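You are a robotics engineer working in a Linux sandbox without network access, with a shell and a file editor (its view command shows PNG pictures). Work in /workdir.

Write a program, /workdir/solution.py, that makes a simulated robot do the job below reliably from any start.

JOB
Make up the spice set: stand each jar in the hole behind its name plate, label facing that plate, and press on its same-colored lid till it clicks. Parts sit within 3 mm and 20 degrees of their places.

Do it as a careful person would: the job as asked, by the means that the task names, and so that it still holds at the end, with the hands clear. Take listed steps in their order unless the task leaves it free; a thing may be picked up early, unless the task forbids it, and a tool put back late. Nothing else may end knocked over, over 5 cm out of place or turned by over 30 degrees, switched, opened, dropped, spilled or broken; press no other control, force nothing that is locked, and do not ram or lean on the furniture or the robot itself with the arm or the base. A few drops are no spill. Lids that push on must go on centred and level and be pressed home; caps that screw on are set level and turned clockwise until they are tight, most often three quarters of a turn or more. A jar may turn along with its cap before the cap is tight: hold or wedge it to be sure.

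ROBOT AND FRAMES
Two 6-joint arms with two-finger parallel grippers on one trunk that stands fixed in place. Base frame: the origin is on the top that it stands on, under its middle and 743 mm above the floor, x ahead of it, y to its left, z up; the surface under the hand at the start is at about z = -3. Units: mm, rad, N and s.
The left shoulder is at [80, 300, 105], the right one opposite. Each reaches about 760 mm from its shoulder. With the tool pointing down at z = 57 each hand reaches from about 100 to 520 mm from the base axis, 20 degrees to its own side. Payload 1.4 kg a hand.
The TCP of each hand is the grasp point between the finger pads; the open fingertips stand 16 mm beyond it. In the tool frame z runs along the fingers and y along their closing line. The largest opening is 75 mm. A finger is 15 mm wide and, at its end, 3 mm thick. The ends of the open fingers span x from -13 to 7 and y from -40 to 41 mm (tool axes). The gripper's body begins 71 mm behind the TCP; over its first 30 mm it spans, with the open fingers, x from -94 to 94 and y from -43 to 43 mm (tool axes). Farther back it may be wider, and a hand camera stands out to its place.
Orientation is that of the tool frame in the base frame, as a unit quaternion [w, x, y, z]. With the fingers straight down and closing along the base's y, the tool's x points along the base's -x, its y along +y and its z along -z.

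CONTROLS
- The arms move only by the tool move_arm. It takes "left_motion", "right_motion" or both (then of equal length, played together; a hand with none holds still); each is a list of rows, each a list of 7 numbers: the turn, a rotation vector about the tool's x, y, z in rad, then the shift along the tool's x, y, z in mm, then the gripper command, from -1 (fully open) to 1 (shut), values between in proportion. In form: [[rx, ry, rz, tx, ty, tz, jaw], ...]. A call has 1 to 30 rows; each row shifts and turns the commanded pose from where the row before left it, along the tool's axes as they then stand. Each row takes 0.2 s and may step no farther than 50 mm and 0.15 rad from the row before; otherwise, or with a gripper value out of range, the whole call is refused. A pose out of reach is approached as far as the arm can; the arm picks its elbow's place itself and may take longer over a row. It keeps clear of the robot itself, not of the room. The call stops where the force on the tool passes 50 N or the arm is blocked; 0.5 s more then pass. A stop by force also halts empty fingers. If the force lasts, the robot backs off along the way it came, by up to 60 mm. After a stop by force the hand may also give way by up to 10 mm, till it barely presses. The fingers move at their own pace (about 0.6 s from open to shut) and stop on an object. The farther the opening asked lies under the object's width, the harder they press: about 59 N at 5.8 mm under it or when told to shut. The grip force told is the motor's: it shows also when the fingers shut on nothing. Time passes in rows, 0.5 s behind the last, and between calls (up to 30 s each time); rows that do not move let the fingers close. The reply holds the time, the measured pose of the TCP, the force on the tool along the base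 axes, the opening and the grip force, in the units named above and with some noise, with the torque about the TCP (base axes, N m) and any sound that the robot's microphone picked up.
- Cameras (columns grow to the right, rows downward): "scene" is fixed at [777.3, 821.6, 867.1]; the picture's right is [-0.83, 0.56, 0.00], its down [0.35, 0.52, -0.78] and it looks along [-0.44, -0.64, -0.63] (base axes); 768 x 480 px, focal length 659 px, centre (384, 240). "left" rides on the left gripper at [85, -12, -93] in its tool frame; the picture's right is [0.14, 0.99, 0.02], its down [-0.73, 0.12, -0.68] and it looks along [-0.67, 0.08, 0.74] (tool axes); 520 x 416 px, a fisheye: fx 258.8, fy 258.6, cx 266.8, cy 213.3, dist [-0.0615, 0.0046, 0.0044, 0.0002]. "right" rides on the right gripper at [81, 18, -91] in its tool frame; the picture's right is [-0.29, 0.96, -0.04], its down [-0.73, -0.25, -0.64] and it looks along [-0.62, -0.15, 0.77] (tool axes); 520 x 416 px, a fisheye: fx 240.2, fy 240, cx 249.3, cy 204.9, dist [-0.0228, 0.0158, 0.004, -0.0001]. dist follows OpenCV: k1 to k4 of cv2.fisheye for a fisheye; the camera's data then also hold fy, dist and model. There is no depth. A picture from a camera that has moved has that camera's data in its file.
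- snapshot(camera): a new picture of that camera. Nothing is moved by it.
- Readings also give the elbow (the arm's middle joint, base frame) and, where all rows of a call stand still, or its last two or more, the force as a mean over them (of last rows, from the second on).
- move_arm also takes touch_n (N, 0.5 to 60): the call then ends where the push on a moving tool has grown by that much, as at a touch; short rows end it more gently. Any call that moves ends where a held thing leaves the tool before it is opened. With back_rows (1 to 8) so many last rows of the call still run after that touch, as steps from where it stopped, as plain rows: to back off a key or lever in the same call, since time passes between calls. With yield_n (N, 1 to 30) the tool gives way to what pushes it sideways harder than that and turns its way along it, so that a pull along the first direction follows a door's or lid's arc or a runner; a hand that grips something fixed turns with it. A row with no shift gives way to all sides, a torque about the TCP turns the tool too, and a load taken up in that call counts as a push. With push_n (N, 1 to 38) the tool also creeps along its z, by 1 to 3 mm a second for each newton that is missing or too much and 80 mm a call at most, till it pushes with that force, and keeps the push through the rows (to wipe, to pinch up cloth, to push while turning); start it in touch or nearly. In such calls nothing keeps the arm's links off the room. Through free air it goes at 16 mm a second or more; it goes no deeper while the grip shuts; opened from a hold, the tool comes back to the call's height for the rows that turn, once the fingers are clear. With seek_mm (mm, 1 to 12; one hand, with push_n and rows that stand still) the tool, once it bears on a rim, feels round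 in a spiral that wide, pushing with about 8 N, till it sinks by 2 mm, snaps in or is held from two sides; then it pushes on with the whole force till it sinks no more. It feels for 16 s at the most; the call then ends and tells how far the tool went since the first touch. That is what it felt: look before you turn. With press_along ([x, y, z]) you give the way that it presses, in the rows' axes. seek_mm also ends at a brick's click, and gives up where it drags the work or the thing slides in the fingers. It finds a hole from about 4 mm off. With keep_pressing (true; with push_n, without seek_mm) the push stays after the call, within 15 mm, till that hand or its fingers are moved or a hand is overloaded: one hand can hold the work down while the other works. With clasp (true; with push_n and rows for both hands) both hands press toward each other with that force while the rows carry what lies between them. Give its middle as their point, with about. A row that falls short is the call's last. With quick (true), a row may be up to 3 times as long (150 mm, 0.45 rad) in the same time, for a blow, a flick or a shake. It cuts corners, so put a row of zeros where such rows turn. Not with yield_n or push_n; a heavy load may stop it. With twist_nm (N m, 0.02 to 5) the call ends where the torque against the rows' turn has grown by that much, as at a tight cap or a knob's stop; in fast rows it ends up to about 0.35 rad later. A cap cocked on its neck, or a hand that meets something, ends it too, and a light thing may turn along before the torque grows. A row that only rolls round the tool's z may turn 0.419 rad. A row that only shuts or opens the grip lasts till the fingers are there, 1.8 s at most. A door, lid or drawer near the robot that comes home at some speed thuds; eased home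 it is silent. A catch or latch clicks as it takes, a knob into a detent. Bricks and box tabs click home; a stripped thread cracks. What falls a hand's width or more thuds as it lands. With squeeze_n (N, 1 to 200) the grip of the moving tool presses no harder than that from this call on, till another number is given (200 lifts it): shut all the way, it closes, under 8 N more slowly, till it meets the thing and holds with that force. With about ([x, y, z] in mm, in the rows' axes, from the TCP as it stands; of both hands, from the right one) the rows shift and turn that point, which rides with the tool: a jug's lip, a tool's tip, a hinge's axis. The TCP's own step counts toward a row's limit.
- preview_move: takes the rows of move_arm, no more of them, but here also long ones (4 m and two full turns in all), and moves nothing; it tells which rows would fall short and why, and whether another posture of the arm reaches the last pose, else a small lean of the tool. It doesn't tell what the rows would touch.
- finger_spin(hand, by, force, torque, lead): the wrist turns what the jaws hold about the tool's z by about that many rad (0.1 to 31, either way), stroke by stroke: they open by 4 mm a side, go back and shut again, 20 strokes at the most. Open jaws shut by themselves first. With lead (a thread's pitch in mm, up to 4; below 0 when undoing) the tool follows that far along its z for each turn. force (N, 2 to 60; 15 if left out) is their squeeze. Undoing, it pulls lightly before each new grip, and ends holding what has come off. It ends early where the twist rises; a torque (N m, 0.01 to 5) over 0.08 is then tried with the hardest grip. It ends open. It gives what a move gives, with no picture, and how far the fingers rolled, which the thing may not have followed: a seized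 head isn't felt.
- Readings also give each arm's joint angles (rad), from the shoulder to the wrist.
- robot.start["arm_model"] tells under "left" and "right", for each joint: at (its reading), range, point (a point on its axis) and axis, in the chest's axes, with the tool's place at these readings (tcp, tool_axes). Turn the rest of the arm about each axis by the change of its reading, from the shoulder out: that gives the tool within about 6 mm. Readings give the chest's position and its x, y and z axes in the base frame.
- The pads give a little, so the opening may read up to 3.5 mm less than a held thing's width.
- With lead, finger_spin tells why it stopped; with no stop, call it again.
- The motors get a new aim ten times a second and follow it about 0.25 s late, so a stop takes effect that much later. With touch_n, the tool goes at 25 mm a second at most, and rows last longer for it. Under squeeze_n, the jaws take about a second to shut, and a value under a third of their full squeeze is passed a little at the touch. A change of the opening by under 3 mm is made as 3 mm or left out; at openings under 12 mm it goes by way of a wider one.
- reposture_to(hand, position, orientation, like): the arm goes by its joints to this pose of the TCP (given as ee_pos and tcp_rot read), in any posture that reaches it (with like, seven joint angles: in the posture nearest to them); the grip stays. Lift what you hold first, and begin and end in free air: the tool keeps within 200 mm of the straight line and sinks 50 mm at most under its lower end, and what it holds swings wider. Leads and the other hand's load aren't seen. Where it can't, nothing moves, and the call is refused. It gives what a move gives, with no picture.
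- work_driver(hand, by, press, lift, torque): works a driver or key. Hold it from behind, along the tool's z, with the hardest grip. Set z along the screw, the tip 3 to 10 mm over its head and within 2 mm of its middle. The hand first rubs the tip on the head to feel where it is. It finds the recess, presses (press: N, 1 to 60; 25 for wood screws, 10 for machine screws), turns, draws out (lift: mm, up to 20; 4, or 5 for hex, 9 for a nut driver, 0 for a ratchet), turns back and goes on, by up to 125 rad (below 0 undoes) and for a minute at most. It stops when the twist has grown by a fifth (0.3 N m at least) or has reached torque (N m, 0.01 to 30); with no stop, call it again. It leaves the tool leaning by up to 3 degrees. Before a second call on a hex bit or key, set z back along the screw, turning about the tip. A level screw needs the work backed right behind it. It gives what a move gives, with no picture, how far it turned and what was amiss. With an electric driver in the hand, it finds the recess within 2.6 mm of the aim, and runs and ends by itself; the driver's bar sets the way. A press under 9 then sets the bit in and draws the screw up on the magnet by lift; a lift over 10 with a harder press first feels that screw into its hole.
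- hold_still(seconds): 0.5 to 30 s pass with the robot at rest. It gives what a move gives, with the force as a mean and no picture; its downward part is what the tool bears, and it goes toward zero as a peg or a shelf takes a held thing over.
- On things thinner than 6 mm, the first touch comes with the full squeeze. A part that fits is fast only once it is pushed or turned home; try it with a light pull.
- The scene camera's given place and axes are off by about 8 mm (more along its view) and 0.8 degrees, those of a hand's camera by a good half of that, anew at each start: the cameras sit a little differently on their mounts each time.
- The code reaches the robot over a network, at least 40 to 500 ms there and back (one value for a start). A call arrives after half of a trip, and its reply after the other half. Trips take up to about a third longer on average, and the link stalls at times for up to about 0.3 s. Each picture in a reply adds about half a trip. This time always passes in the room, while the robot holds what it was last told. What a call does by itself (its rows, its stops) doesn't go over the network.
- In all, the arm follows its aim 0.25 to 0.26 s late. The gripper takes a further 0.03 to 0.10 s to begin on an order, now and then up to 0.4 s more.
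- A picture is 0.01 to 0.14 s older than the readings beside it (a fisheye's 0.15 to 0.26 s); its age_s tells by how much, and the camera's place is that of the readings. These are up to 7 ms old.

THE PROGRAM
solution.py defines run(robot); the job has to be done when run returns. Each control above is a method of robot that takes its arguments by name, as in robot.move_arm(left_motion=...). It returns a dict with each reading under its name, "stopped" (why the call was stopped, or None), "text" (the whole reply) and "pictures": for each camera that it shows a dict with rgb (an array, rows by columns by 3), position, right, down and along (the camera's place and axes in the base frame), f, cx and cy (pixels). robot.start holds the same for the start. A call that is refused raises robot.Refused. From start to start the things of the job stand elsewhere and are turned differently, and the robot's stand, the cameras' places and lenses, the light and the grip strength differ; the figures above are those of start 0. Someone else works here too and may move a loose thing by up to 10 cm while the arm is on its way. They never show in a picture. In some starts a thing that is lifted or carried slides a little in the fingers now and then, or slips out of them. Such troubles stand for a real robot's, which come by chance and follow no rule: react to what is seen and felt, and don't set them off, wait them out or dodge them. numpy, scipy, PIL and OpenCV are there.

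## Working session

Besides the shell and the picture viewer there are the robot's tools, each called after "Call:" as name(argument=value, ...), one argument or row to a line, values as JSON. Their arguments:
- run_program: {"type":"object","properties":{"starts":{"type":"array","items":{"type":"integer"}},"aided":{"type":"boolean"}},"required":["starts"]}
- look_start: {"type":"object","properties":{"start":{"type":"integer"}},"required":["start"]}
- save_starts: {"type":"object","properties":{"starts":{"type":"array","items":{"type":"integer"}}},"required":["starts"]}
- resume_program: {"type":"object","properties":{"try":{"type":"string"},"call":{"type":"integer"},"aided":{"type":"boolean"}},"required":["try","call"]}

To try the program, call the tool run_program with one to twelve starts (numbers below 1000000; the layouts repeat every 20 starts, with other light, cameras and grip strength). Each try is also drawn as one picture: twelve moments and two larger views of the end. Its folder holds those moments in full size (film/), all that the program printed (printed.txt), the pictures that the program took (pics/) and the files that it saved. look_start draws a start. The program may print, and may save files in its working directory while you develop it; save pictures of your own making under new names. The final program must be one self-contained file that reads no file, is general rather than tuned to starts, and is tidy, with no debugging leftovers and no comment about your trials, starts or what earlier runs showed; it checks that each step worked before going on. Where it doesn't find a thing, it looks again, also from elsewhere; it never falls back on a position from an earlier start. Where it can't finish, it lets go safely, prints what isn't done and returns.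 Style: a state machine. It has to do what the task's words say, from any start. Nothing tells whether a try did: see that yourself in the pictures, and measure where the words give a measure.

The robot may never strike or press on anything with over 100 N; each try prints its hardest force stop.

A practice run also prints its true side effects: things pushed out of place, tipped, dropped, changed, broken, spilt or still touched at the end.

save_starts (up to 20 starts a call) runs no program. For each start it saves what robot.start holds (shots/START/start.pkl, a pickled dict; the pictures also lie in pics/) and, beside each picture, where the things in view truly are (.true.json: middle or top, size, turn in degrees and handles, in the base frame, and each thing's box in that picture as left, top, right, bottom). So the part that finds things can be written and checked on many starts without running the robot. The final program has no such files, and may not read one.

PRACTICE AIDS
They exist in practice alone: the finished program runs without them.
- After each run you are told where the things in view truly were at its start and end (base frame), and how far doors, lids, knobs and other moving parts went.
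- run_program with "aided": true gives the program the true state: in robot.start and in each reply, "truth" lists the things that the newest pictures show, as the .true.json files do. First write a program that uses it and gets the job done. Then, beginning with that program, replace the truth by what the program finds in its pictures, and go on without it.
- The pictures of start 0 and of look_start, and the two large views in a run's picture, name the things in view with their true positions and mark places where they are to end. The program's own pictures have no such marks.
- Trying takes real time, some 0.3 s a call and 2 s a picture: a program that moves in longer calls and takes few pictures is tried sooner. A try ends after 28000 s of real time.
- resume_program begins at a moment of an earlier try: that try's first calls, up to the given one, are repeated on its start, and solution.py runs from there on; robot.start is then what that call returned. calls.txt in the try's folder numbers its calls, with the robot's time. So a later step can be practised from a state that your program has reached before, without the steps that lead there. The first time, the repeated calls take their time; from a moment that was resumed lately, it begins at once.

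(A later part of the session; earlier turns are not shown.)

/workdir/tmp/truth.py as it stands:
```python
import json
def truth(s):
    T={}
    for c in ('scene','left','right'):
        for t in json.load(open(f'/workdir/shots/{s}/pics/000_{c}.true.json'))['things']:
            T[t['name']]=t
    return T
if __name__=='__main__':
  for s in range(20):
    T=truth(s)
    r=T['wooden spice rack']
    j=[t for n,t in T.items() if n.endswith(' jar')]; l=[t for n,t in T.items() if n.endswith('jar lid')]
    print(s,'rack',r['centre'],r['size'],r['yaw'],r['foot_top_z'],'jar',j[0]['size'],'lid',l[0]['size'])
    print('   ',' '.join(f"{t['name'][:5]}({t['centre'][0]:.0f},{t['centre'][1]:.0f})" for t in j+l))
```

View /workdir/tmp/h.png

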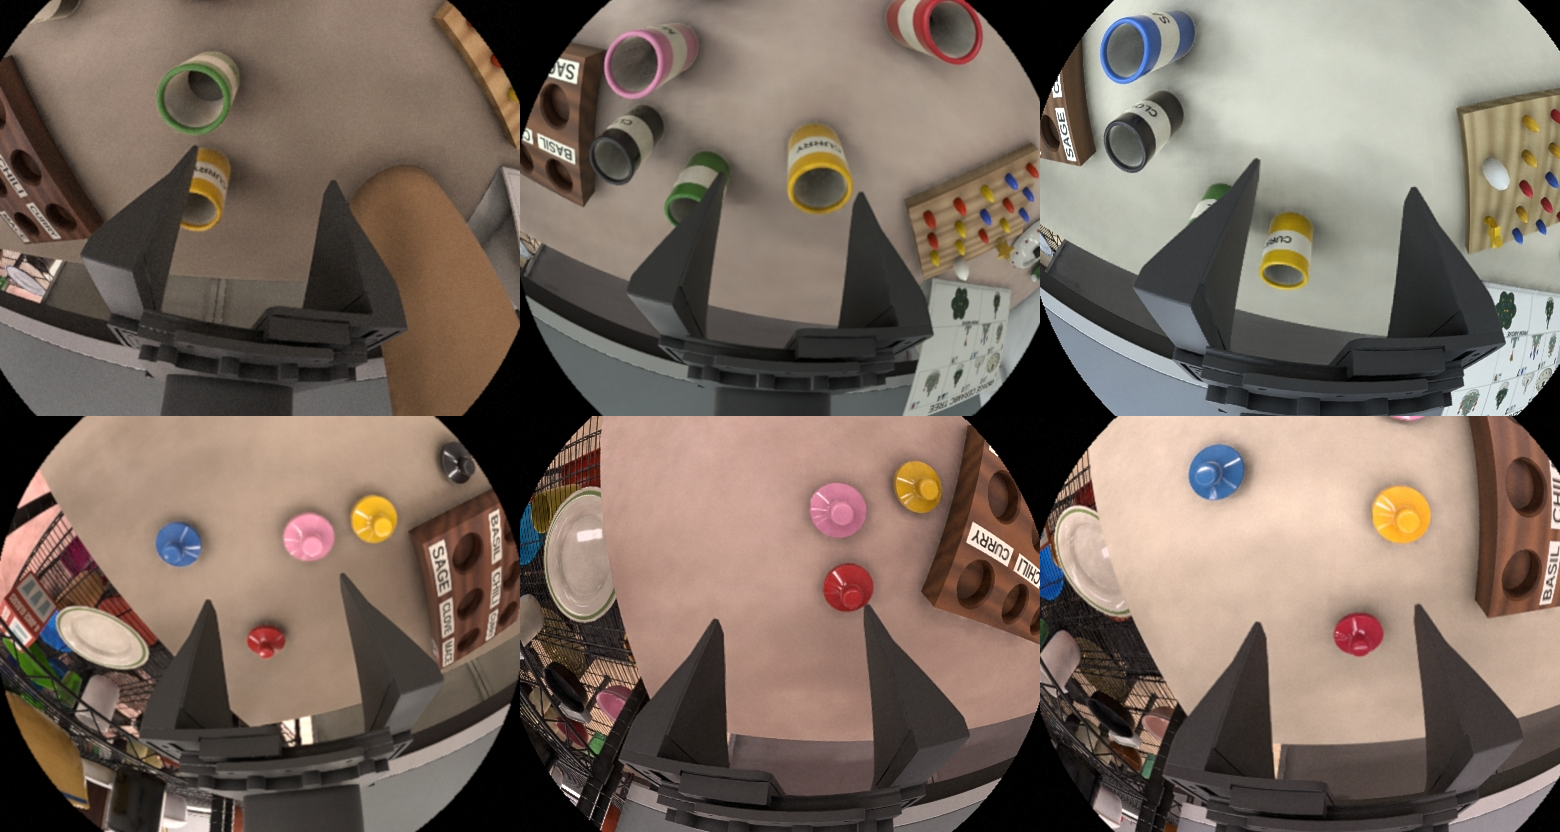

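```bash
cd /workdir; python3 - <<'E'
import pickle,numpy as np,sys
sys.path.insert(0,'/workdir/tmp')
from truth import truth
from scipy.spatial.transform import Rotation as Ro
np.set_printoptions(precision=2,suppress=True,linewidth=200)
names={}
for s in range(20):
    d=pickle.load(open(f'/workdir/shots/{s}/start.pkl','rb'))
    o=''
    for h in ('left','right'):
        R=Ro.from_quat(d[h+'_tcp_rot'],scalar_first=True).as_matrix(); c=d['pictures'][h]
        o+=f" {np.round(R.T@(c['position']-d[h+'_ee_pos']))} {R.T@c['along']} f{c['f']:.0f} z{d[h+'_ee_pos'][2]:.0f}"
    if s<8: print(s,o)
    for n,t in truth(s).items():
        if 'jar' not in n and 'rack' not in n: names.setdefault(n,[]).append((s,t['centre'][:2],t['size']))
for n,v in names.items(): print(n,len(v),v[:1])
E
```

```text
0  [ 85. -11. -93.] [-0.67  0.08  0.74] f259 z113 [ 82.  19. -92.] [-0.62 -0.15  0.77] f240 z119
1  [ 84. -15. -91.] [-0.63  0.19  0.75] f255 z112 [ 78.  12. -95.] [-0.71 -0.08  0.7 ] f265 z118
2  [ 79. -18. -95.] [-0.71  0.12  0.7 ] f254 z112 [ 88.  14. -96.] [-0.66 -0.15  0.73] f250 z118
3  [ 79. -11. -92.] [-0.65  0.2   0.73] f258 z116 [ 82.  22. -92.] [-0.68 -0.1   0.73] f270 z118
4  [ 79. -21. -91.] [-0.61  0.17  0.77] f248 z117 [ 83.  17. -96.] [-0.63 -0.17  0.76] f261 z119
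5  [ 85. -16. -94.] [-0.69  0.08  0.72] f253 z111 [ 78.  19. -95.] [-0.62 -0.06  0.78] f251 z119
6  [ 76. -18. -90.] [-0.58  0.12  0.8 ] f277 z112 [ 85.  20. -97.] [-0.58 -0.14  0.8 ] f253 z118
7  [ 75. -18. -91.] [-0.62  0.16  0.77] f250 z113 [ 85.  20. -96.] [-0.63 -0.13  0.77] f264 z118
white bulb 8 [(0, [398.0, 428.0], [22.0, 22.0, 51.0])]
yellow peg light 16 [(0, [376.0, 471.0], [12.0, 12.0, 34.0])]
tall mug 1 [(1, [670.0, 167.0], [110.0, 74.0, 110.0])]
kraft paper roll 3 [(2, [472.0, 474.0], [120.0, 120.0, 250.0])]
red peg light 10 [(2, [274.0, 482.0], [13.0, 13.0, 35.0])]
stoneware mixing bowl 1 [(3, [295.0, -574.0], [222.0, 211.0, 96.0])]
black canister 1 [(3, [524.0, -587.0], [93.0, 92.0, 118.0])]
utensil pot 1 [(4, [665.0, -342.0], [116.0, 116.0, 150.0])]
polka dot tree ornament 2 [(13, [593.0, 346.0], [80.0, 78.0, 155.0])]
tall plastic beaker 1 [(16, [655.0, -247.0], [86.0, 82.0, 120.0])]
```

```bash
cd /workdir; mkdir -p exp; cat > exp/base.py <<'E'
import numpy as np, pickle, time
from scipy.spatial.transform import Rotation as Ro
np.set_printoptions(precision=2,suppress=True,linewidth=200)
DOWN=np.diag([-1.,1,-1])
def rz(a): return Ro.from_rotvec([0,0,a]).as_matrix()
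def ry(a): return Ro.from_rotvec([0,a,0]).as_matrix()
def tool(az,tilt): return rz(np.radians(az))@ry(-np.radians(tilt))@DOWN
class B:
    def __init__(s,robot):
        s.r=robot; s.last=robot.start; s.cmd={h:s.meas(h) for h in('left','right')}; s.jaw={'left':-1,'right':-1}; s.log=[]
    def meas(s,h): return np.array(s.last[h+'_ee_pos']),Ro.from_quat(s.last[h+'_tcp_rot'],scalar_first=True).as_matrix()
    def go(s,h,p,R,jaw=None,step=35,still=0,show=True,**kw):
        p=np.array(p,float);p0,R0=s.cmd[h]
        if jaw is not None: s.jaw[h]=jaw
        w=Ro.from_matrix(R0.T@R).as_rotvec()
        n=int(max(1,np.ceil(np.linalg.norm(p-p0)/step),np.ceil(np.linalg.norm(w)/.13)))
        rows=[]
        for i in range(n):
            Ri=R0@Ro.from_rotvec(w*i/n).as_matrix()
            rows.append([*map(float,w/n),*map(float,Ri.T@(p-p0)/n),s.jaw[h]])
        rows+=[[0,0,0,0,0,0,s.jaw[h]]]*still
        for k in range(0,len(rows),30):
            s.last=s.r.move_arm(**{h+'_motion':rows[k:k+30]},**kw)
        s.cmd[h]=(p,R)
        pm,Rm=s.meas(h)
        if show: print(h,'t%.1f'%s.last['time'],'to',p,'err',pm-p,np.degrees(Ro.from_matrix(Rm@R.T).as_rotvec()),'F',s.last[h+'_ft_force'],'w',s.last[h+'_width'],s.last['stopped'],list(s.last['pictures']))
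        return s.last
    def snap(s,c,tag=''):
        r=s.r.snapshot(camera=c)
        s.log.append(dict(tag=tag,cam=c,pic=r['pictures'][c],truth=r.get('truth'),read={k:v for k,v in {**s.last,**r}.items() if k not in('pictures','truth','text')},cmd=dict(s.cmd)))
        return r
    def save(s): pickle.dump(s.log,open('log.pkl','wb'))
E
cat > exp/e1.py <<'E'
def run(robot):
    b=B(robot)
    import os,sys; print(os.getcwd(),os.listdir('.'),os.cpu_count())
    for i in range(3): r=b.go('left',*b.cmd['left'])
    print(r['text']); print([k for k in r])
    r=b.snap('left'); print(r['text']); print([k for k in r]); print(r['truth'][:2] if isinstance(r['truth'],list) else r['truth'])
    b.go('left',[393,297,170],tool(0,0)); b.go('left',*b.cmd['left']); b.go('left',*b.cmd['left'])
    for p,az,t in [([380,200,170],-20,0),([380,50,170],-35,0),([380,0,150],-45,15),([400,-30,120],-45,30),([330,0,110],-90,10),([330,0,110],0,0),([330,60,110],40,0),([250,130,150],-50,0),([400,215,100],0,15),([500,204,100],-10,25)]:
        b.go('left',p,tool(az,t)); b.snap('left')
    r=robot.preview_move(left_motion=[[0,0,0,-100,0,0,-1],[0,0,0,-100,0,0,-1]]); print(r)
    b.go('left',[350,90,150],tool(0,0))
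    for p,az,t in [([380,-250,170],10,0),([380,-150,170],30,0),([400,-228,60],10,0),([400,-228,60],10,30),([400,-260,150],30,30),([330,-60,170],80,40)]:
        b.go('right',p,tool(az,t)); b.snap('right')
    b.snap('scene')
    b.go('left',[350,90,150],tool(0,0),jaw=1,still=3); b.snap('right'); b.snap('left')
    b.go('left',[350,90,150],tool(0,0),jaw=0,still=3); b.snap('left')
    b.go('left',[350,90,150],tool(-90,0),jaw=-1,still=3); b.snap('right')
    b.save()
E
cat exp/base.py exp/e1.py > solution.py
```

```text
(no output)
```

Call:
run_program(
  starts=[0],
  aided=true,
)

```text
start 0: the program ran to its end; ended at 47 s after 49 calls; force stops 0; side effects: none; picture: runs/002_start0/film.png
truly, at the start (base frame, mm): wooden spice rack middle [362.0, -37.0, 12.0], turned 75.0 degrees; basil jar middle [535.0, 55.0, 26.0], turned -65.0 degrees; chili jar middle [410.0, 218.0, 26.0], turned 179.0 degrees; curry jar middle [510.0, 204.0, 26.0], turned 160.0 degrees; sage jar middle [188.0, 37.0, 26.0], turned -150.0 degrees; clove jar middle [437.0, 155.0, 26.0], turned 35.0 degrees; mace jar middle [217.0, 180.0, 26.0], turned -109.0 degrees; green jar lid middle [308.0, -275.0, 11.0], turned 55.0 degrees; red jar lid middle [387.0, -364.0, 11.0], turned 113.0 degrees; yellow jar lid middle [401.0, -228.0, 11.0], turned 93.0 degrees; blue jar lid middle [207.0, -275.0, 11.0], turned 18.0 degrees; black jar lid middle [196.0, -197.0, 11.0], turned 68.0 degrees; pink jar lid middle [461.0, -308.0, 11.0], turned 90.0 degrees; white bulb middle [398.0, 428.0, 29.0], turned 27.0 degrees; yellow peg light middle [339.0, 452.0, 23.0], turned 27.0 degrees; yellow peg light middle [376.0, 471.0, 23.0], turned 27.0 degrees
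truly, at the end (base frame, mm): wooden spice rack middle [362.0, -37.0, 12.0], turned 75.0 degrees; basil jar middle [535.0, 55.0, 26.0], turned -65.0 degrees; chili jar middle [410.0, 218.0, 26.0], turned 179.0 degrees; curry jar middle [510.0, 204.0, 26.0], turned 160.0 degrees; sage jar middle [188.0, 37.0, 26.0], turned -150.0 degrees; clove jar middle [437.0, 155.0, 26.0], turned 35.0 degrees; mace jar middle [217.0, 180.0, 26.0], turned -109.0 degrees; green jar lid middle [308.0, -275.0, 11.0], turned 55.0 degrees; red jar lid middle [387.0, -364.0, 11.0], turned 113.0 degrees; yellow jar lid middle [401.0, -228.0, 11.0], turned 93.0 degrees; pink jar lid middle [461.0, -308.0, 11.0], turned 90.0 degrees; white bulb middle [398.0, 428.0, 29.0], turned 27.0 degrees; yellow peg light middle [339.0, 452.0, 23.0], turned 27.0 degrees; yellow peg light middle [376.0, 471.0, 23.0], turned 27.0 degrees; gold star middle [470.0, 465.0, 33.0], turned -153.0 degrees; red peg light middle [320.0, 490.0, 23.0], turned 27.0 degrees
, 180.0, 26.0], 'size': [41.0, 41.0, 57.0], 'yaw': -109.0, 'tilt': 0, 'foot_top_z': [-3.0, 55.0]}, {'name': 'green jar lid', 'centre': [308.0, -275.0, 11.0], 'size': [41.0, 41.0, 28.0], 'yaw': 55.0, 'tilt': 0, 'foot_top_z': [-3.0, 25.0]}, {'name': 'red jar lid', 'centre': [387.0, -364.0, 11.0], 'size': [41.0, 41.0, 28.0], 'yaw': 113.0, 'tilt': 0, 'foot_top_z': [-3.0, 25.0]}, {'name': 'yellow jar lid', 'centre': [401.0, -228.0, 11.0], 'size': [41.0, 41.0, 28.0], 'yaw': 93.0, 'tilt': 0, 'foot_top_z': [-3.0, 25.0]}, {'name': 'blue jar lid', 'centre': [207.0, -275.0, 11.0], 'size': [41.0, 41.0, 28.0], 'yaw': 18.0, 'tilt': 0, 'foot_top_z': [-3.0, 25.0]}, {'name': 'black jar lid', 'centre': [196.0, -197.0, 11.0], 'size': [41.0, 41.0, 28.0], 'yaw': 68.0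, 'tilt': 0, 'foot_top_z': [-3.0, 25.0]}, {'name': 'pink jar lid', 'centre': [461.0, -308.0, 11.0], 'size': [41.0, 41.0, 28.0], 'yaw': 90.0, 'tilt': 0, 'foot_top_z': [-3.0, 25.0]}, {'name': 'white bulb', 'centre': [398.0, 428.0, 29.0], 'size': [22.0, 22.0, 51.0], 'yaw': 27.0, 'tilt': 0, 'foot_top_z': [3.0, 54.0]}, {'name': 'gold star', 'centre': [470.0, 465.0, 33.0], 'size': [39.0, 11.0, 54.0], 'yaw': -153.0, 'tilt': 0, 'foot_top_z': [6.0, 60.0]}, {'name': 'yellow peg light', 'centre': [376.0, 471.0, 23.0], 'size': [12.0, 12.0, 34.0], 'yaw': 27.0, 'tilt': 0, 'foot_top_z': [6.0, 40.0]}], 'pictures': {}}
left t28.1 to [350.  90. 150.] err [ -8.3 124.  -18.8] [-0.11 -0.23 12.74] F [1.0, -1.0, 0.0] w 74.9 None []
right t29.3 to [ 380. -250.  170.] err [  4.  -11.5 -15.8] [ 0.07  0.47 -2.55] F [0.8, -0.6, -0.6] w 74.9 None []
right t30.6 to [ 380. -150.  170.] err [  3.5 -77.8 -12.3] [  0.37  -0.5  -15.99] F [-0.9, -0.8, -0.3] w 74.9 None []
right t32.2 to [ 400. -228.   60.] err [-15.2 -81.5 -11.9] [  0.04  -0.46 -15.27] F [1.2, -0.1, 0.9] w 74.9 None []
right t34.1 to [ 400. -228.   60.] err [-17.8 -80.4 -14.2] [  0.19   0.19 -15.64] F [2.0, -0.1, -0.2] w 74.9 None []
right t35.5 to [ 400. -260.  150.] err [-28.7 -79.5 -17.1] [  0.01   0.34 -15.7 ] F [-1.3, 0.7, -2.5] w 74.9 None []
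right t37.8 to [330. -60. 170.] err [ 27.1 -70.9 -14.9] [  0.06   0.06 -15.98] F [-0.7, -0.5, -1.2] w 74.9 None []
left t40.1 to [350.  90. 150.] err [ -8.4 123.3 -18. ] [-0.23  0.11 12.97] F [-0.3, 0.1, -0.3] w 0.0 None []
left t42.2 to [350.  90. 150.] err [ -8.5 123.2 -18. ] [-0.11  0.11 12.97] F [0.1, -0.3, 0.6] w 38.0 None []
left t46.3 to [350.  90. 150.] err [ -8.6 123.  -18.5] [-0.    0.32 13.49] F [0.0, -0.6, -0.3] w 74.9 None []
```

```bash
cd /workdir; ls runs/002_start0 runs/002_start0/pics | head -30; cut -c1-400 runs/002_start0/printed.txt | head -60; head -c 1000 runs/002_start0/calls.txt
```

```text
runs/002_start0:
calls.txt
film
film.png
log.pkl
pics
printed.txt
solution.py

runs/002_start0/pics:
000_left.json
000_left.png
000_right.json
000_right.png
000_scene.json
000_scene.png
004_left.json
004_left.png
010_left.json
010_left.png
012_left.json
012_left.png
014_left.json
014_left.png
017_left.json
017_left.png
019_left.json
019_left.png
022_left.json
022_left.png
/workdir/runs/002_start0 ['.link', 'solution.py', 'printed.txt', 'pics'] 2
left t0.8 to [392.8 296.8 113.4] err [-0.1 -0.1  0. ] [0. 0. 0.] F [-0.1, 0.6, -0.1] w 74.9 None []
left t1.7 to [392.8 296.8 113.4] err [-0.1 -0.1  0. ] [0. 0. 0.] F [-0.3, 0.4, 0.6] w 74.9 None []
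left t2.5 to [392.8 296.8 113.4] err [-0.1 -0.1  0. ] [0. 0. 0.] F [0.2, 0.1, -0.2] w 74.9 None []
time: 2.5
left_ee_pos: [392.7, 296.7, 113.4]
left_tcp_rot: [-0.019, -0.001, 1.0, -0.002]
left_ft_force: [0.2, 0.1, -0.2]
left_mean force: [-0.17, -0.11, 0.21]
left_ft_torque: [0.01, -0.01, 0.04]
left_width: 74.9
left_gripper_force: 0.0
left_joint angles: [0.007, 0.447, 0.0, 1.33, 1.403, 1.567, 0.009]
left_elbow: [194.1, 299.0, 343.1]
right_ee_pos: [398.6, -296.5, 118.6]
right_tcp_rot: [-0.016, -0.001, 1.0, 0.002]
right_ft_force: [0.1, -0.4, 0.2]
right_mean force: [0.08, -0.02, -0.01]
right_ft_torque: [-0.02, -0.04, -0.01]
right_width: 74.9
right_gripper_force: 0.0
right_joint angles: [0.007, 0.466, 0.0, 1.281, 1.428, 1.566, 0.007]
right_elbow: [198.1, -299.0, 341.1]
left joints allow a turn about the tool's z of: [2.094, -2.094]
chest position: [0.1, -0.2, 105.0]
chest axes: [[1.0, 0.0, 0.0], [0.0, 1.0, 0.0], [0.0, 0.0, 1.0]]
['stopped', 'text', 'time', 'left_ee_pos', 'left_tcp_rot', 'left_ft_force', 'left_mean force', 'left_ft_torque', 'left_width', 'left_gripper_force', 'left_joint angles', 'left_elbow', 'right_ee_pos', 'right_tcp_rot', 'right_ft_force', 'right_mean force', 'right_ft_torque', 'right_width', 'right_gripper_force', 'right_joint angles', 'right_elbow', "left joints allow a turn about the tool's z of", '
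taken
['stopped', 'text', 'taken', 'truth', 'pictures']
[{'name': 'wooden spice rack', 'centre': [362.0, -37.0, 12.0], 'size': [211.0, 163.0, 30.0], 'yaw': 75.0, 'tilt': 0, 'foot_top_z': [-3.0, 27.0]}, {'name': 'basil jar', 'centre': [535.0, 55.0, 26.0], 'size': [41.0, 41.0, 57.0], 'yaw': -65.0, 'tilt': 0, 'foot_top_z': [-3.0, 55.0]}]
left t3.8 to [393. 297. 170.] err [  0.   -0.3 -20.2] [-0.23  0.8   0.  ] F [-0.2, -0.3, -0.7] w 74.9 None []
left t4.6 to [393. 297. 170.] err [  0.1  -0.3 -20.3] [-0.23  0.8   0.  ] F [-0.3, -1.4, -0.8] w 74.9 None []
left t5.5 to [393. 297. 170.] err [  0.1  -0.3 -20.3] [-0.23  0.8   0.  ] F [0.0, 0.4, -0.2] w 74.9 None []
left t6.7 to [380. 200. 170.] err [ -1.2  -1.5 -17. ] [0.   0.   0.08] F [-5.1, 1.5, -3.1] w 74.9 None []
left t7.8 to [380.  50. 170.] err [ -2.3 130.5 -18.1] [-0.18  0.18 12.99] F [-6.1, 2.6, -3.2] w 74.9 None []
left t9.4 to [380.   0. 150.] err [ 10.1 131.4 -20.2] [ 0.18  0.24 13.28] F [5.4, -1.6, 1.6] w 74.9 None []
left t10.9 to [400. -30. 120.] err [ 16.4 137.1 -18.9] [ 0.34  0.24 13.22] F [1.3, -1.9, 1.7] w 74.9 None []
left t13.2 to [330.   0. 110.] err [ 11.6 121.6 -18.5] [-0.04 -0.23 13.22] F [-2.9, 2.4, -1.0] w 74.9 None []
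left t16.7 to [330.   0. 110.] err [ 10.5 118.4 -18.1] [-0.46 -0.11 12.74] F [0.1, 0.0, 1.0] w 74.9 None []
left t18.8 to [330.  60. 110.] err [ -2.8 117.5 -19.7] [-0.12  0.32 12.46] F [1.6, -0.6, -0.9] w 74.9 None []
left t22.2 to [250. 130. 150.] err [-14.4  98.5 -18.7] [-0.46 -0.17 13.53] F [2.0, -1.2, 1.1] w 74.9 None []
left t24.5 to [400. 215. 100.] err [-44.  128.6 -17.5] [-0.15  0.43 12.6 ] F [-0.9, -0.3, 0.0] w 74.9 None []
left t25.9 to [500. 204. 100.] err [-42.8 150.3 -18.5] [-0.14  0.64 13.01] F [-0.7, 0.4, 0.4] w 74.9 None []
{'stopped': None, 'text': "left hand would fall short: row 2 (row 2: the arm can't take that pose from this posture; short by 69.0 mm and 0.0 rad; no clear posture reaches the last pose from here; it does with the tool turned by [0.349, -0.349, 0.157] rad about the base axes)", 'left hand would fall short': "row 2 (row 2: the arm can't take that pose from this posture; short by 69.0 mm and 0.0 rad
left t28.1 to [350.  90. 150.] err [ -8.3 124.  -18.8] [-0.11 -0.23 12.74] F [1.0, -1.0, 0.0] w 74.9 None []
right t29.3 to [ 380. -250.  170.] err [  4.  -11.5 -15.8] [ 0.07  0.47 -2.55] F [0.8, -0.6, -0.6] w 74.9 None []
right t30.6 to [ 380. -150.  170.] err [  3.5 -77.8 -12.3] [  0.37  -0.5  -15.99] F [-0.9, -0.8, -0.3] w 74.9 None []
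right t32.2 to [ 400. -228.   60.] err [-15.2 -81.5 -11.9] [  0.04  -0.46 -15.27] F [1.2, -0.1, 0.9] w 74.9 None []
right t34.1 to [ 400. -228.   60.] err [-17.8 -80.4 -14.2] [  0.19   0.19 -15.64] F [2.0, -0.1, -0.2] w 74.9 None []
right t35.5 to [ 400. -260.  150.] err [-28.7 -79.5 -17.1] [  0.01   0.34 -15.7 ] F [-1.3, 0.7, -2.5] w 74.9 None []
right t37.8 to [330. -60. 170.] err [ 27.1 -70.9 -14.9] [  0.06   0.06 -15.98] F [-0.7, -0.5, -1.2] w 74.9 None []
left t40.1 to [350.  90. 150.] err [ -8.4 123.3 -18. ] [-0.23  0.11 12.97] F [-0.3, 0.1, -0.3] w 0.0 None []
left t42.2 to [350.  90. 150.] err [ -8.5 123.2 -18. ] [-0.11  0.11 12.97] F [0.1, -0.3, 0.6] w 38.0 None []
left t46.3 to [350.  90. 150.] err [ -8.6 123.  -18.5] [-0.    0.32 13.49] F [0.0, -0.6, -0.3] w 74.9 None []
1 0.8 s move_arm
2 1.7 s move_arm
3 2.5 s move_arm
4 2.6 s snapshot
5 3.8 s move_arm
6 4.6 s move_arm
7 5.5 s move_arm
8 6.7 s move_arm
9 6.8 s snapshot
10 7.8 s move_arm
11 8.0 s snapshot
12 9.4 s move_arm
13 9.6 s snapshot
14 10.9 s move_arm
15 11.0 s snapshot
16 13.2 s move_arm
17 13.4 s snapshot
18 16.7 s move_arm
19 16.8 s snapshot
20 18.8 s move_arm
21 18.9 s snapshot
22 22.2 s move_arm
23 22.3 s snapshot
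24 24.5 s move_arm
25 24.6 s snapshot
26 25.9 s move_arm
27 26.0 s snapshot
28 26.2 s preview_move
29 28.1 s move_arm
30 29.3 s move_arm
31 29.4 s snapshot
32 30.6 s move_arm
33 30.7 s snapshot
34 32.2 s move_arm
35 32.4 s snapshot
36 34.1 s move_arm
37 34.2 s snapshot
38 35.5 s move_arm
39 35.7 s snapshot
40 37.8 s move_arm
41 38.0 s snapshot
42 38.2 s snapshot
43 40.1 s move_arm
44 40.3 s snapshot
45 40.5 s snapshot
46 42.2 s move_arm
47 42.4 s snapshot
48 46.3 s move_arm
49 46.5 s snapshot
```

```bash
cd /workdir; cat > exp/kin.py <<'E'
import numpy as np,pickle
from scipy.spatial.transform import Rotation as Ro
np.set_printoptions(precision=3,suppress=True,linewidth=200)
def poe(m,q,chest):
    R=np.eye(3);t=np.zeros(3)
    for i in range(7):
        a=np.array(m['axis'][i],float)
        if not a.any(): continue
        Ri=Ro.from_rotvec(a/np.linalg.norm(a)*(q[i]-m['at'][i])).as_matrix();p=np.array(m['point'][i])
        t=t+R@(p-Ri@p);R=R@Ri
    return R@m['tcp']+t+chest,R@np.array(m['tool_axes']).T
if __name__=='__main__':
    d=pickle.load(open('shots/0/start.pkl','rb'))
    L=pickle.load(open('runs/002_start0/log.pkl','rb'))
    for e in L[:17]:
        h=e['cam'];r=e['read'];q=r[h+'_joint angles']
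        p,R=poe(d['arm_model'][h],q,np.array([0,0,105]))
        print(h,np.array(q),(p-r[h+'_ee_pos']).round(1),np.degrees((Ro.from_matrix(R)*Ro.from_quat(r[h+'_tcp_rot'],scalar_first=True).inv()).as_rotvec()).round(2))
    for s in (0,1,2,7):
      d=pickle.load(open(f'shots/{s}/start.pkl','rb'))
      for h in ('left','right'):
        m=d['arm_model'][h];P=np.array(m['point']);q=m['at'];T=np.array(m['tool_axes'])
        u=P[3]-P[1];f=P[4]-P[3];w=P[5]-P[4]
        el=lambda v:np.arctan2(v[2],np.hypot(*v[:2]))
        print(s,h,d['chest position'],P[0],np.array([np.linalg.norm(u),np.linalg.norm(f),el(u)+q[1],el(u)-el(f)-q[3],el(f)-np.arctan2(T[2,2],T[2,0])-q[4]]),T@w,T@(m['tcp']-P[6]),T@(m['tcp']-P[4]))
E
python3 exp/kin.py
cat > tmp/mont.py <<'E'
import sys
from PIL import Image,ImageDraw
out=sys.argv[1];n=int(sys.argv[2]);fs=sys.argv[3:]
ims=[Image.open(f).convert('RGB') for f in fs];w=max(i.width for i in ims);h=max(i.height for i in ims)
M=Image.new('RGB',(w*n,h*((len(ims)+n-1)//n)))
for i,im in enumerate(ims):
    ImageDraw.Draw(im).text((2,2),fs[i].split('/')[-1],fill=(255,255,0)); M.paste(im,((i%n)*w,(i//n)*h))
M.save(out)
E
cd runs/002_start0/pics; ls *.png | tr '\n' ' '; python3 /workdir/tmp/mont.py /workdir/tmp/a.png 3 $(ls *_left.png | sed -n '7p;8p;14p') $(ls *_right.png | tail -3)
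```

```text
left [0.007 0.447 0.    1.33  1.403 1.567 0.009] [ 0.3 -0.1 -0.2] [0.03 0.02 0.  ]
left [ 0.312  0.435  0.     1.183  1.525  1.571 -0.035] [ 0.   0.3 -0.4] [0.04 0.07 0.04]
left [ 0.361  0.456  0.     1.155  1.531  1.567 -0.023] [-0. -0. -0.] [ 0.01 -0.06  0.01]
left [ 0.471  0.311  0.     1.433  1.143  1.55  -0.079] [ 0.1  0.5 -0.2] [0.03 0.05 0.05]
left [ 0.489  0.209  0.     1.726  0.691  1.539 -0.059] [0.2 0.1 0.3] [-0.02  0.02 -0.08]
left [ 0.595  0.239  0.     1.674  1.096  1.454 -0.737] [-0.1 -0.1 -0.4] [-0.05  0.02  0.03]
left [0.485 0.36  0.    1.529 1.244 1.566 0.707] [0.5 0.3 0.1] [-0.03 -0.15 -0.03]
left [0.288 0.145 0.    1.808 1.192 1.567 1.204] [ 0.2 -0.2  0.2] [ 0.   -0.06  0.02]
left [ 0.431 -0.157  0.     1.943  1.349  1.567 -0.208] [0.  0.  0.2] [ 0.08 -0.04 -0.14]
left [-0.148  0.049  0.     1.932  0.908  1.587  0.07 ] [-0.1  0.1 -0.1] [-0.01  0.05 -0.01]
left [-0.143  0.279  0.     1.691  0.747  1.531 -0.082] [-0.1 -0.2  0.3] [ 0.05 -0.06 -0.04]
right [ 0.119  0.408  0.     1.216  1.527  1.569 -0.01 ] [0.1 0.1 0.2] [-0.05  0.08 -0.06]
right [ 0.222  0.412  0.     1.192  1.525  1.567 -0.024] [0.1 0.4 0.2] [ 0.07 -0.12  0.09]
right [-0.035  0.394  0.     1.656  1.082  1.573  0.058] [-0.1  0.3  0.3] [-0.13 -0.09 -0.06]
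right [-0.017 -0.051  0.     2.236  0.436  1.606  0.072] [0.5 0.2 0.4] [ 0.1  -0.09  0.09]
right [-0.187 -0.126  0.     1.944  0.845  1.358 -0.386] [ 0.2 -0.2  0.4] [-0.08 -0.16  0.09]
right [ 0.372 -0.099  0.     1.887  0.803  1.119 -0.616] [-0.   0.2 -0.4] [-0.08  0.04  0.04]
0 left [0.1, -0.2, 105.0] [ 60.  300.  -40.9] [264.032 252.252   1.571  -0.24    0.24 ] [-39.473  -0.054  74.042] [ 44.005  -0.027 130.993] [ 44.009   0.198 240.278]
0 right [0.1, -0.2, 105.0] [  60.  -300.   -40.9] [264.036 252.24    1.571  -0.24    0.24 ] [-39.55   -0.031  73.992] [ 43.993  -0.003 131.052] [ 43.952  -0.348 240.305]
1 left [0.1, 0.0, 105.0] [ 60.  300.  -40.9] [263.993 252.23    1.571  -0.24    0.24 ] [-39.502   0.37   73.974] [ 44.035   0.064 131.012] [ 43.959   0.684 240.321]
1 right [0.1, 0.0, 105.0] [  60.  -300.   -40.9] [264.036 252.314   1.571  -0.24    0.24 ] [-39.475  -0.136  74.03 ] [ 44.024   0.058 131.005] [ 44.089  -0.422 240.355]
2 left [-0.0, -0.1, 104.8] [ 60.  300.  -40.9] [264.071 252.242   1.571  -0.24    0.24 ] [-39.508   0.061  74.022] [ 43.954  -0.013 130.974] [ 44.026   0.346 240.29 ]
2 right [-0.0, -0.1, 104.8] [  60.  -300.   -40.9] [264.081 252.219   1.571  -0.24    0.24 ] [-39.464  -0.071  73.932] [ 44.037   0.03  130.998] [ 44.016  -0.367 240.244]
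7 left [0.2, 0.1, 105.1] [ 60.  300.  -40.9] [264.072 252.251   1.571  -0.24    0.24 ] [-39.467   0.401  73.942] [ 43.97    0.031 130.915] [ 43.989   0.712 240.204]
7 right [0.2, 0.1, 105.1] [  60.  -300.   -40.9] [264.036 252.233   1.571  -0.24    0.24 ] [-39.535  -0.083  74.003] [ 43.921  -0.045 131.036] [ 43.902  -0.488 240.288]
000_left.png 000_right.png 000_scene.png 004_left.png 010_left.png 012_left.png 014_left.png 017_left.png 019_left.png 022_left.png 024_left.png 027_left.png 029_left.png 031_left.png 036_right.png 038_right.png 040_right.png 043_right.png 045_right.png 047_right.png 048_scene.png 050_right.png 051_left.png 053_left.png 056_right.png 
```

View /workdir/tmp/a.png

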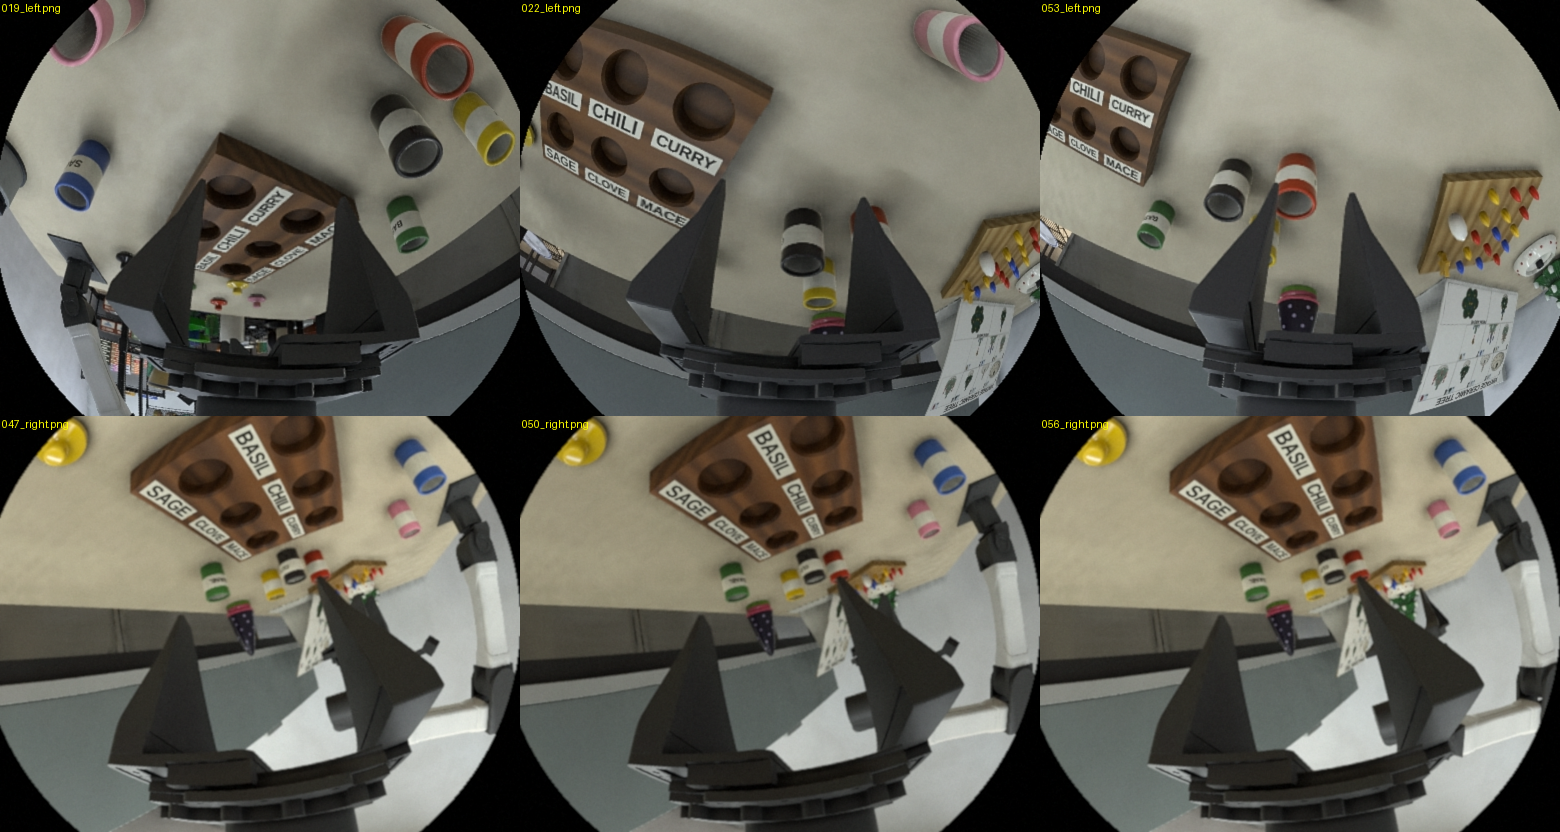

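```bash
cd /workdir; cat >> exp/base.py <<'E'
SIDE={'left':1,'right':-1}
LO=np.array([-2.58,-1.536,0.24,-1.536,-1.536,-2.06]);HI=np.array([2.58,2.06,3.05,1.536,1.536,2.06])
def ik(h,p,R):
    x,y,z=R.T
    w=np.array(p)-44*x-166.3*z-[60,300*SIDE[h],105]
    a=np.arctan2(w[1],w[0]);u=np.array([np.cos(a),np.sin(a),0]);n=np.array([-u[1],u[0],0])
    e3=np.arctan2(z[2],z@u);b=np.arcsin(z@n)
    r=np.hypot(w[0],w[1])-20-74*np.cos(e3);hh=w[2]-74*np.sin(e3)
    d=np.hypot(r,hh);c=(d*d-264.05**2-252.25**2)/(2*264.05*252.25)
    if c>1: return None
    bend=np.arccos(c);e1=np.arctan2(hh,r)+np.arctan2(252.25*np.sin(bend),264.05+252.25*c);e2=e1-bend
    x5=np.sin(e3)*u-np.cos(e3)*np.array([0,0,1.])
    roll=np.arctan2(-y@x5,x@x5)
    return np.array([a,np.pi/2-e1,bend+.24,e2-.24-e3,b,roll])
def ok(h,p,R,m=.08):
    q=ik(h,p,R); return q is not None and (q>LO+m).all() and (q<HI-m).all() and q[2]>.55
def qread(h,q): s=SIDE[h]; return np.array([-s*q[0],q[1],q[3],q[4],s*(q[5]-np.pi/2),-s*q[6]])
def pathok(h,a,b):
    w=Ro.from_matrix(a[1].T@b[1]).as_rotvec()
    return all(ok(h,a[0]+t*(np.array(b[0])-a[0]),a[1]@Ro.from_rotvec(w*t).as_matrix()) for t in np.linspace(.1,1,10))
E
python3 - <<'E'
import sys;sys.path.insert(0,'/workdir/exp')
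from base import *
L=pickle.load(open('/workdir/runs/002_start0/log.pkl','rb'))
for e in L[3:17:2]+[L[16]]:
    h=e['cam'];r=e['read']
    print(h,(ik(h,r[h+'_ee_pos'],Ro.from_quat(r[h+'_tcp_rot'],scalar_first=True).as_matrix())-qread(h,r[h+'_joint angles']))*100)
E
cat > exp/e2.py <<'E'
def run(robot):
    b=B(robot); rng=np.random.default_rng(1)
    T={t['name']:t for t in robot.start['truth']}
    c=np.array(T['wooden spice rack']['centre'])
    b.snap('scene')
    for h in ('left','right'):
        s=SIDE[h]; home=b.cmd[h]; b.snap(h)
        n=0
        while n<24:
            p=np.array([rng.uniform(220,500),s*rng.uniform(-110,230),rng.uniform(115,190)])
            az=np.degrees(np.arctan2(p[1]-300*s,p[0]-60))+rng.uniform(-70,70); t=rng.uniform(-5,32)
            if not pathok(h,b.cmd[h],(p,tool(az,t))): continue
            b.go(h,p,tool(az,t),still=1); b.snap(h); n+=1
        b.go(h,[350,300*s,150],tool(0,20))
        b.go(h,*home)
    # look at the other hand
    b.go('left',[350,70,130],tool(0,0))
    b.go('right',[330,-90,190],tool(80,45),jaw=-1); b.snap('right','hand')
    b.go('right',[330,-90,190],tool(80,70),jaw=-1); b.snap('right','hand')
    b.go('right',[330,-90,220],tool(80,90),jaw=-1); b.snap('right','hand')
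    b.go('left',[350,90,130],tool(-90,0)); b.snap('right','hand')
    b.go('left',[350,90,130],tool(-90,0),jaw=1,still=3); b.snap('right','hand'); b.snap('left','shut')
    b.save()
E
cat exp/base.py exp/e2.py > solution.py
```

```text
left [-0.12 -0.06  0.   -0.05  0.01 -0.04]
left [-0.02 -0.01 -0.17  0.21  0.08  0.05]
left [ 0.06  0.    0.06  0.03 -0.03  0.09]
left [-0.05 -0.06 -0.   -0.03  0.02 -0.06]
right [-0.04 -0.21  0.33 -0.27  0.06 -0.15]
right [-0.17  0.22 -0.18  0.12  0.21 -0.27]
right [ 0.02  0.16 -0.06  0.15 -0.    0.2 ]
right [-0.11 -0.14  0.03 -0.03  0.11  0.03]
```

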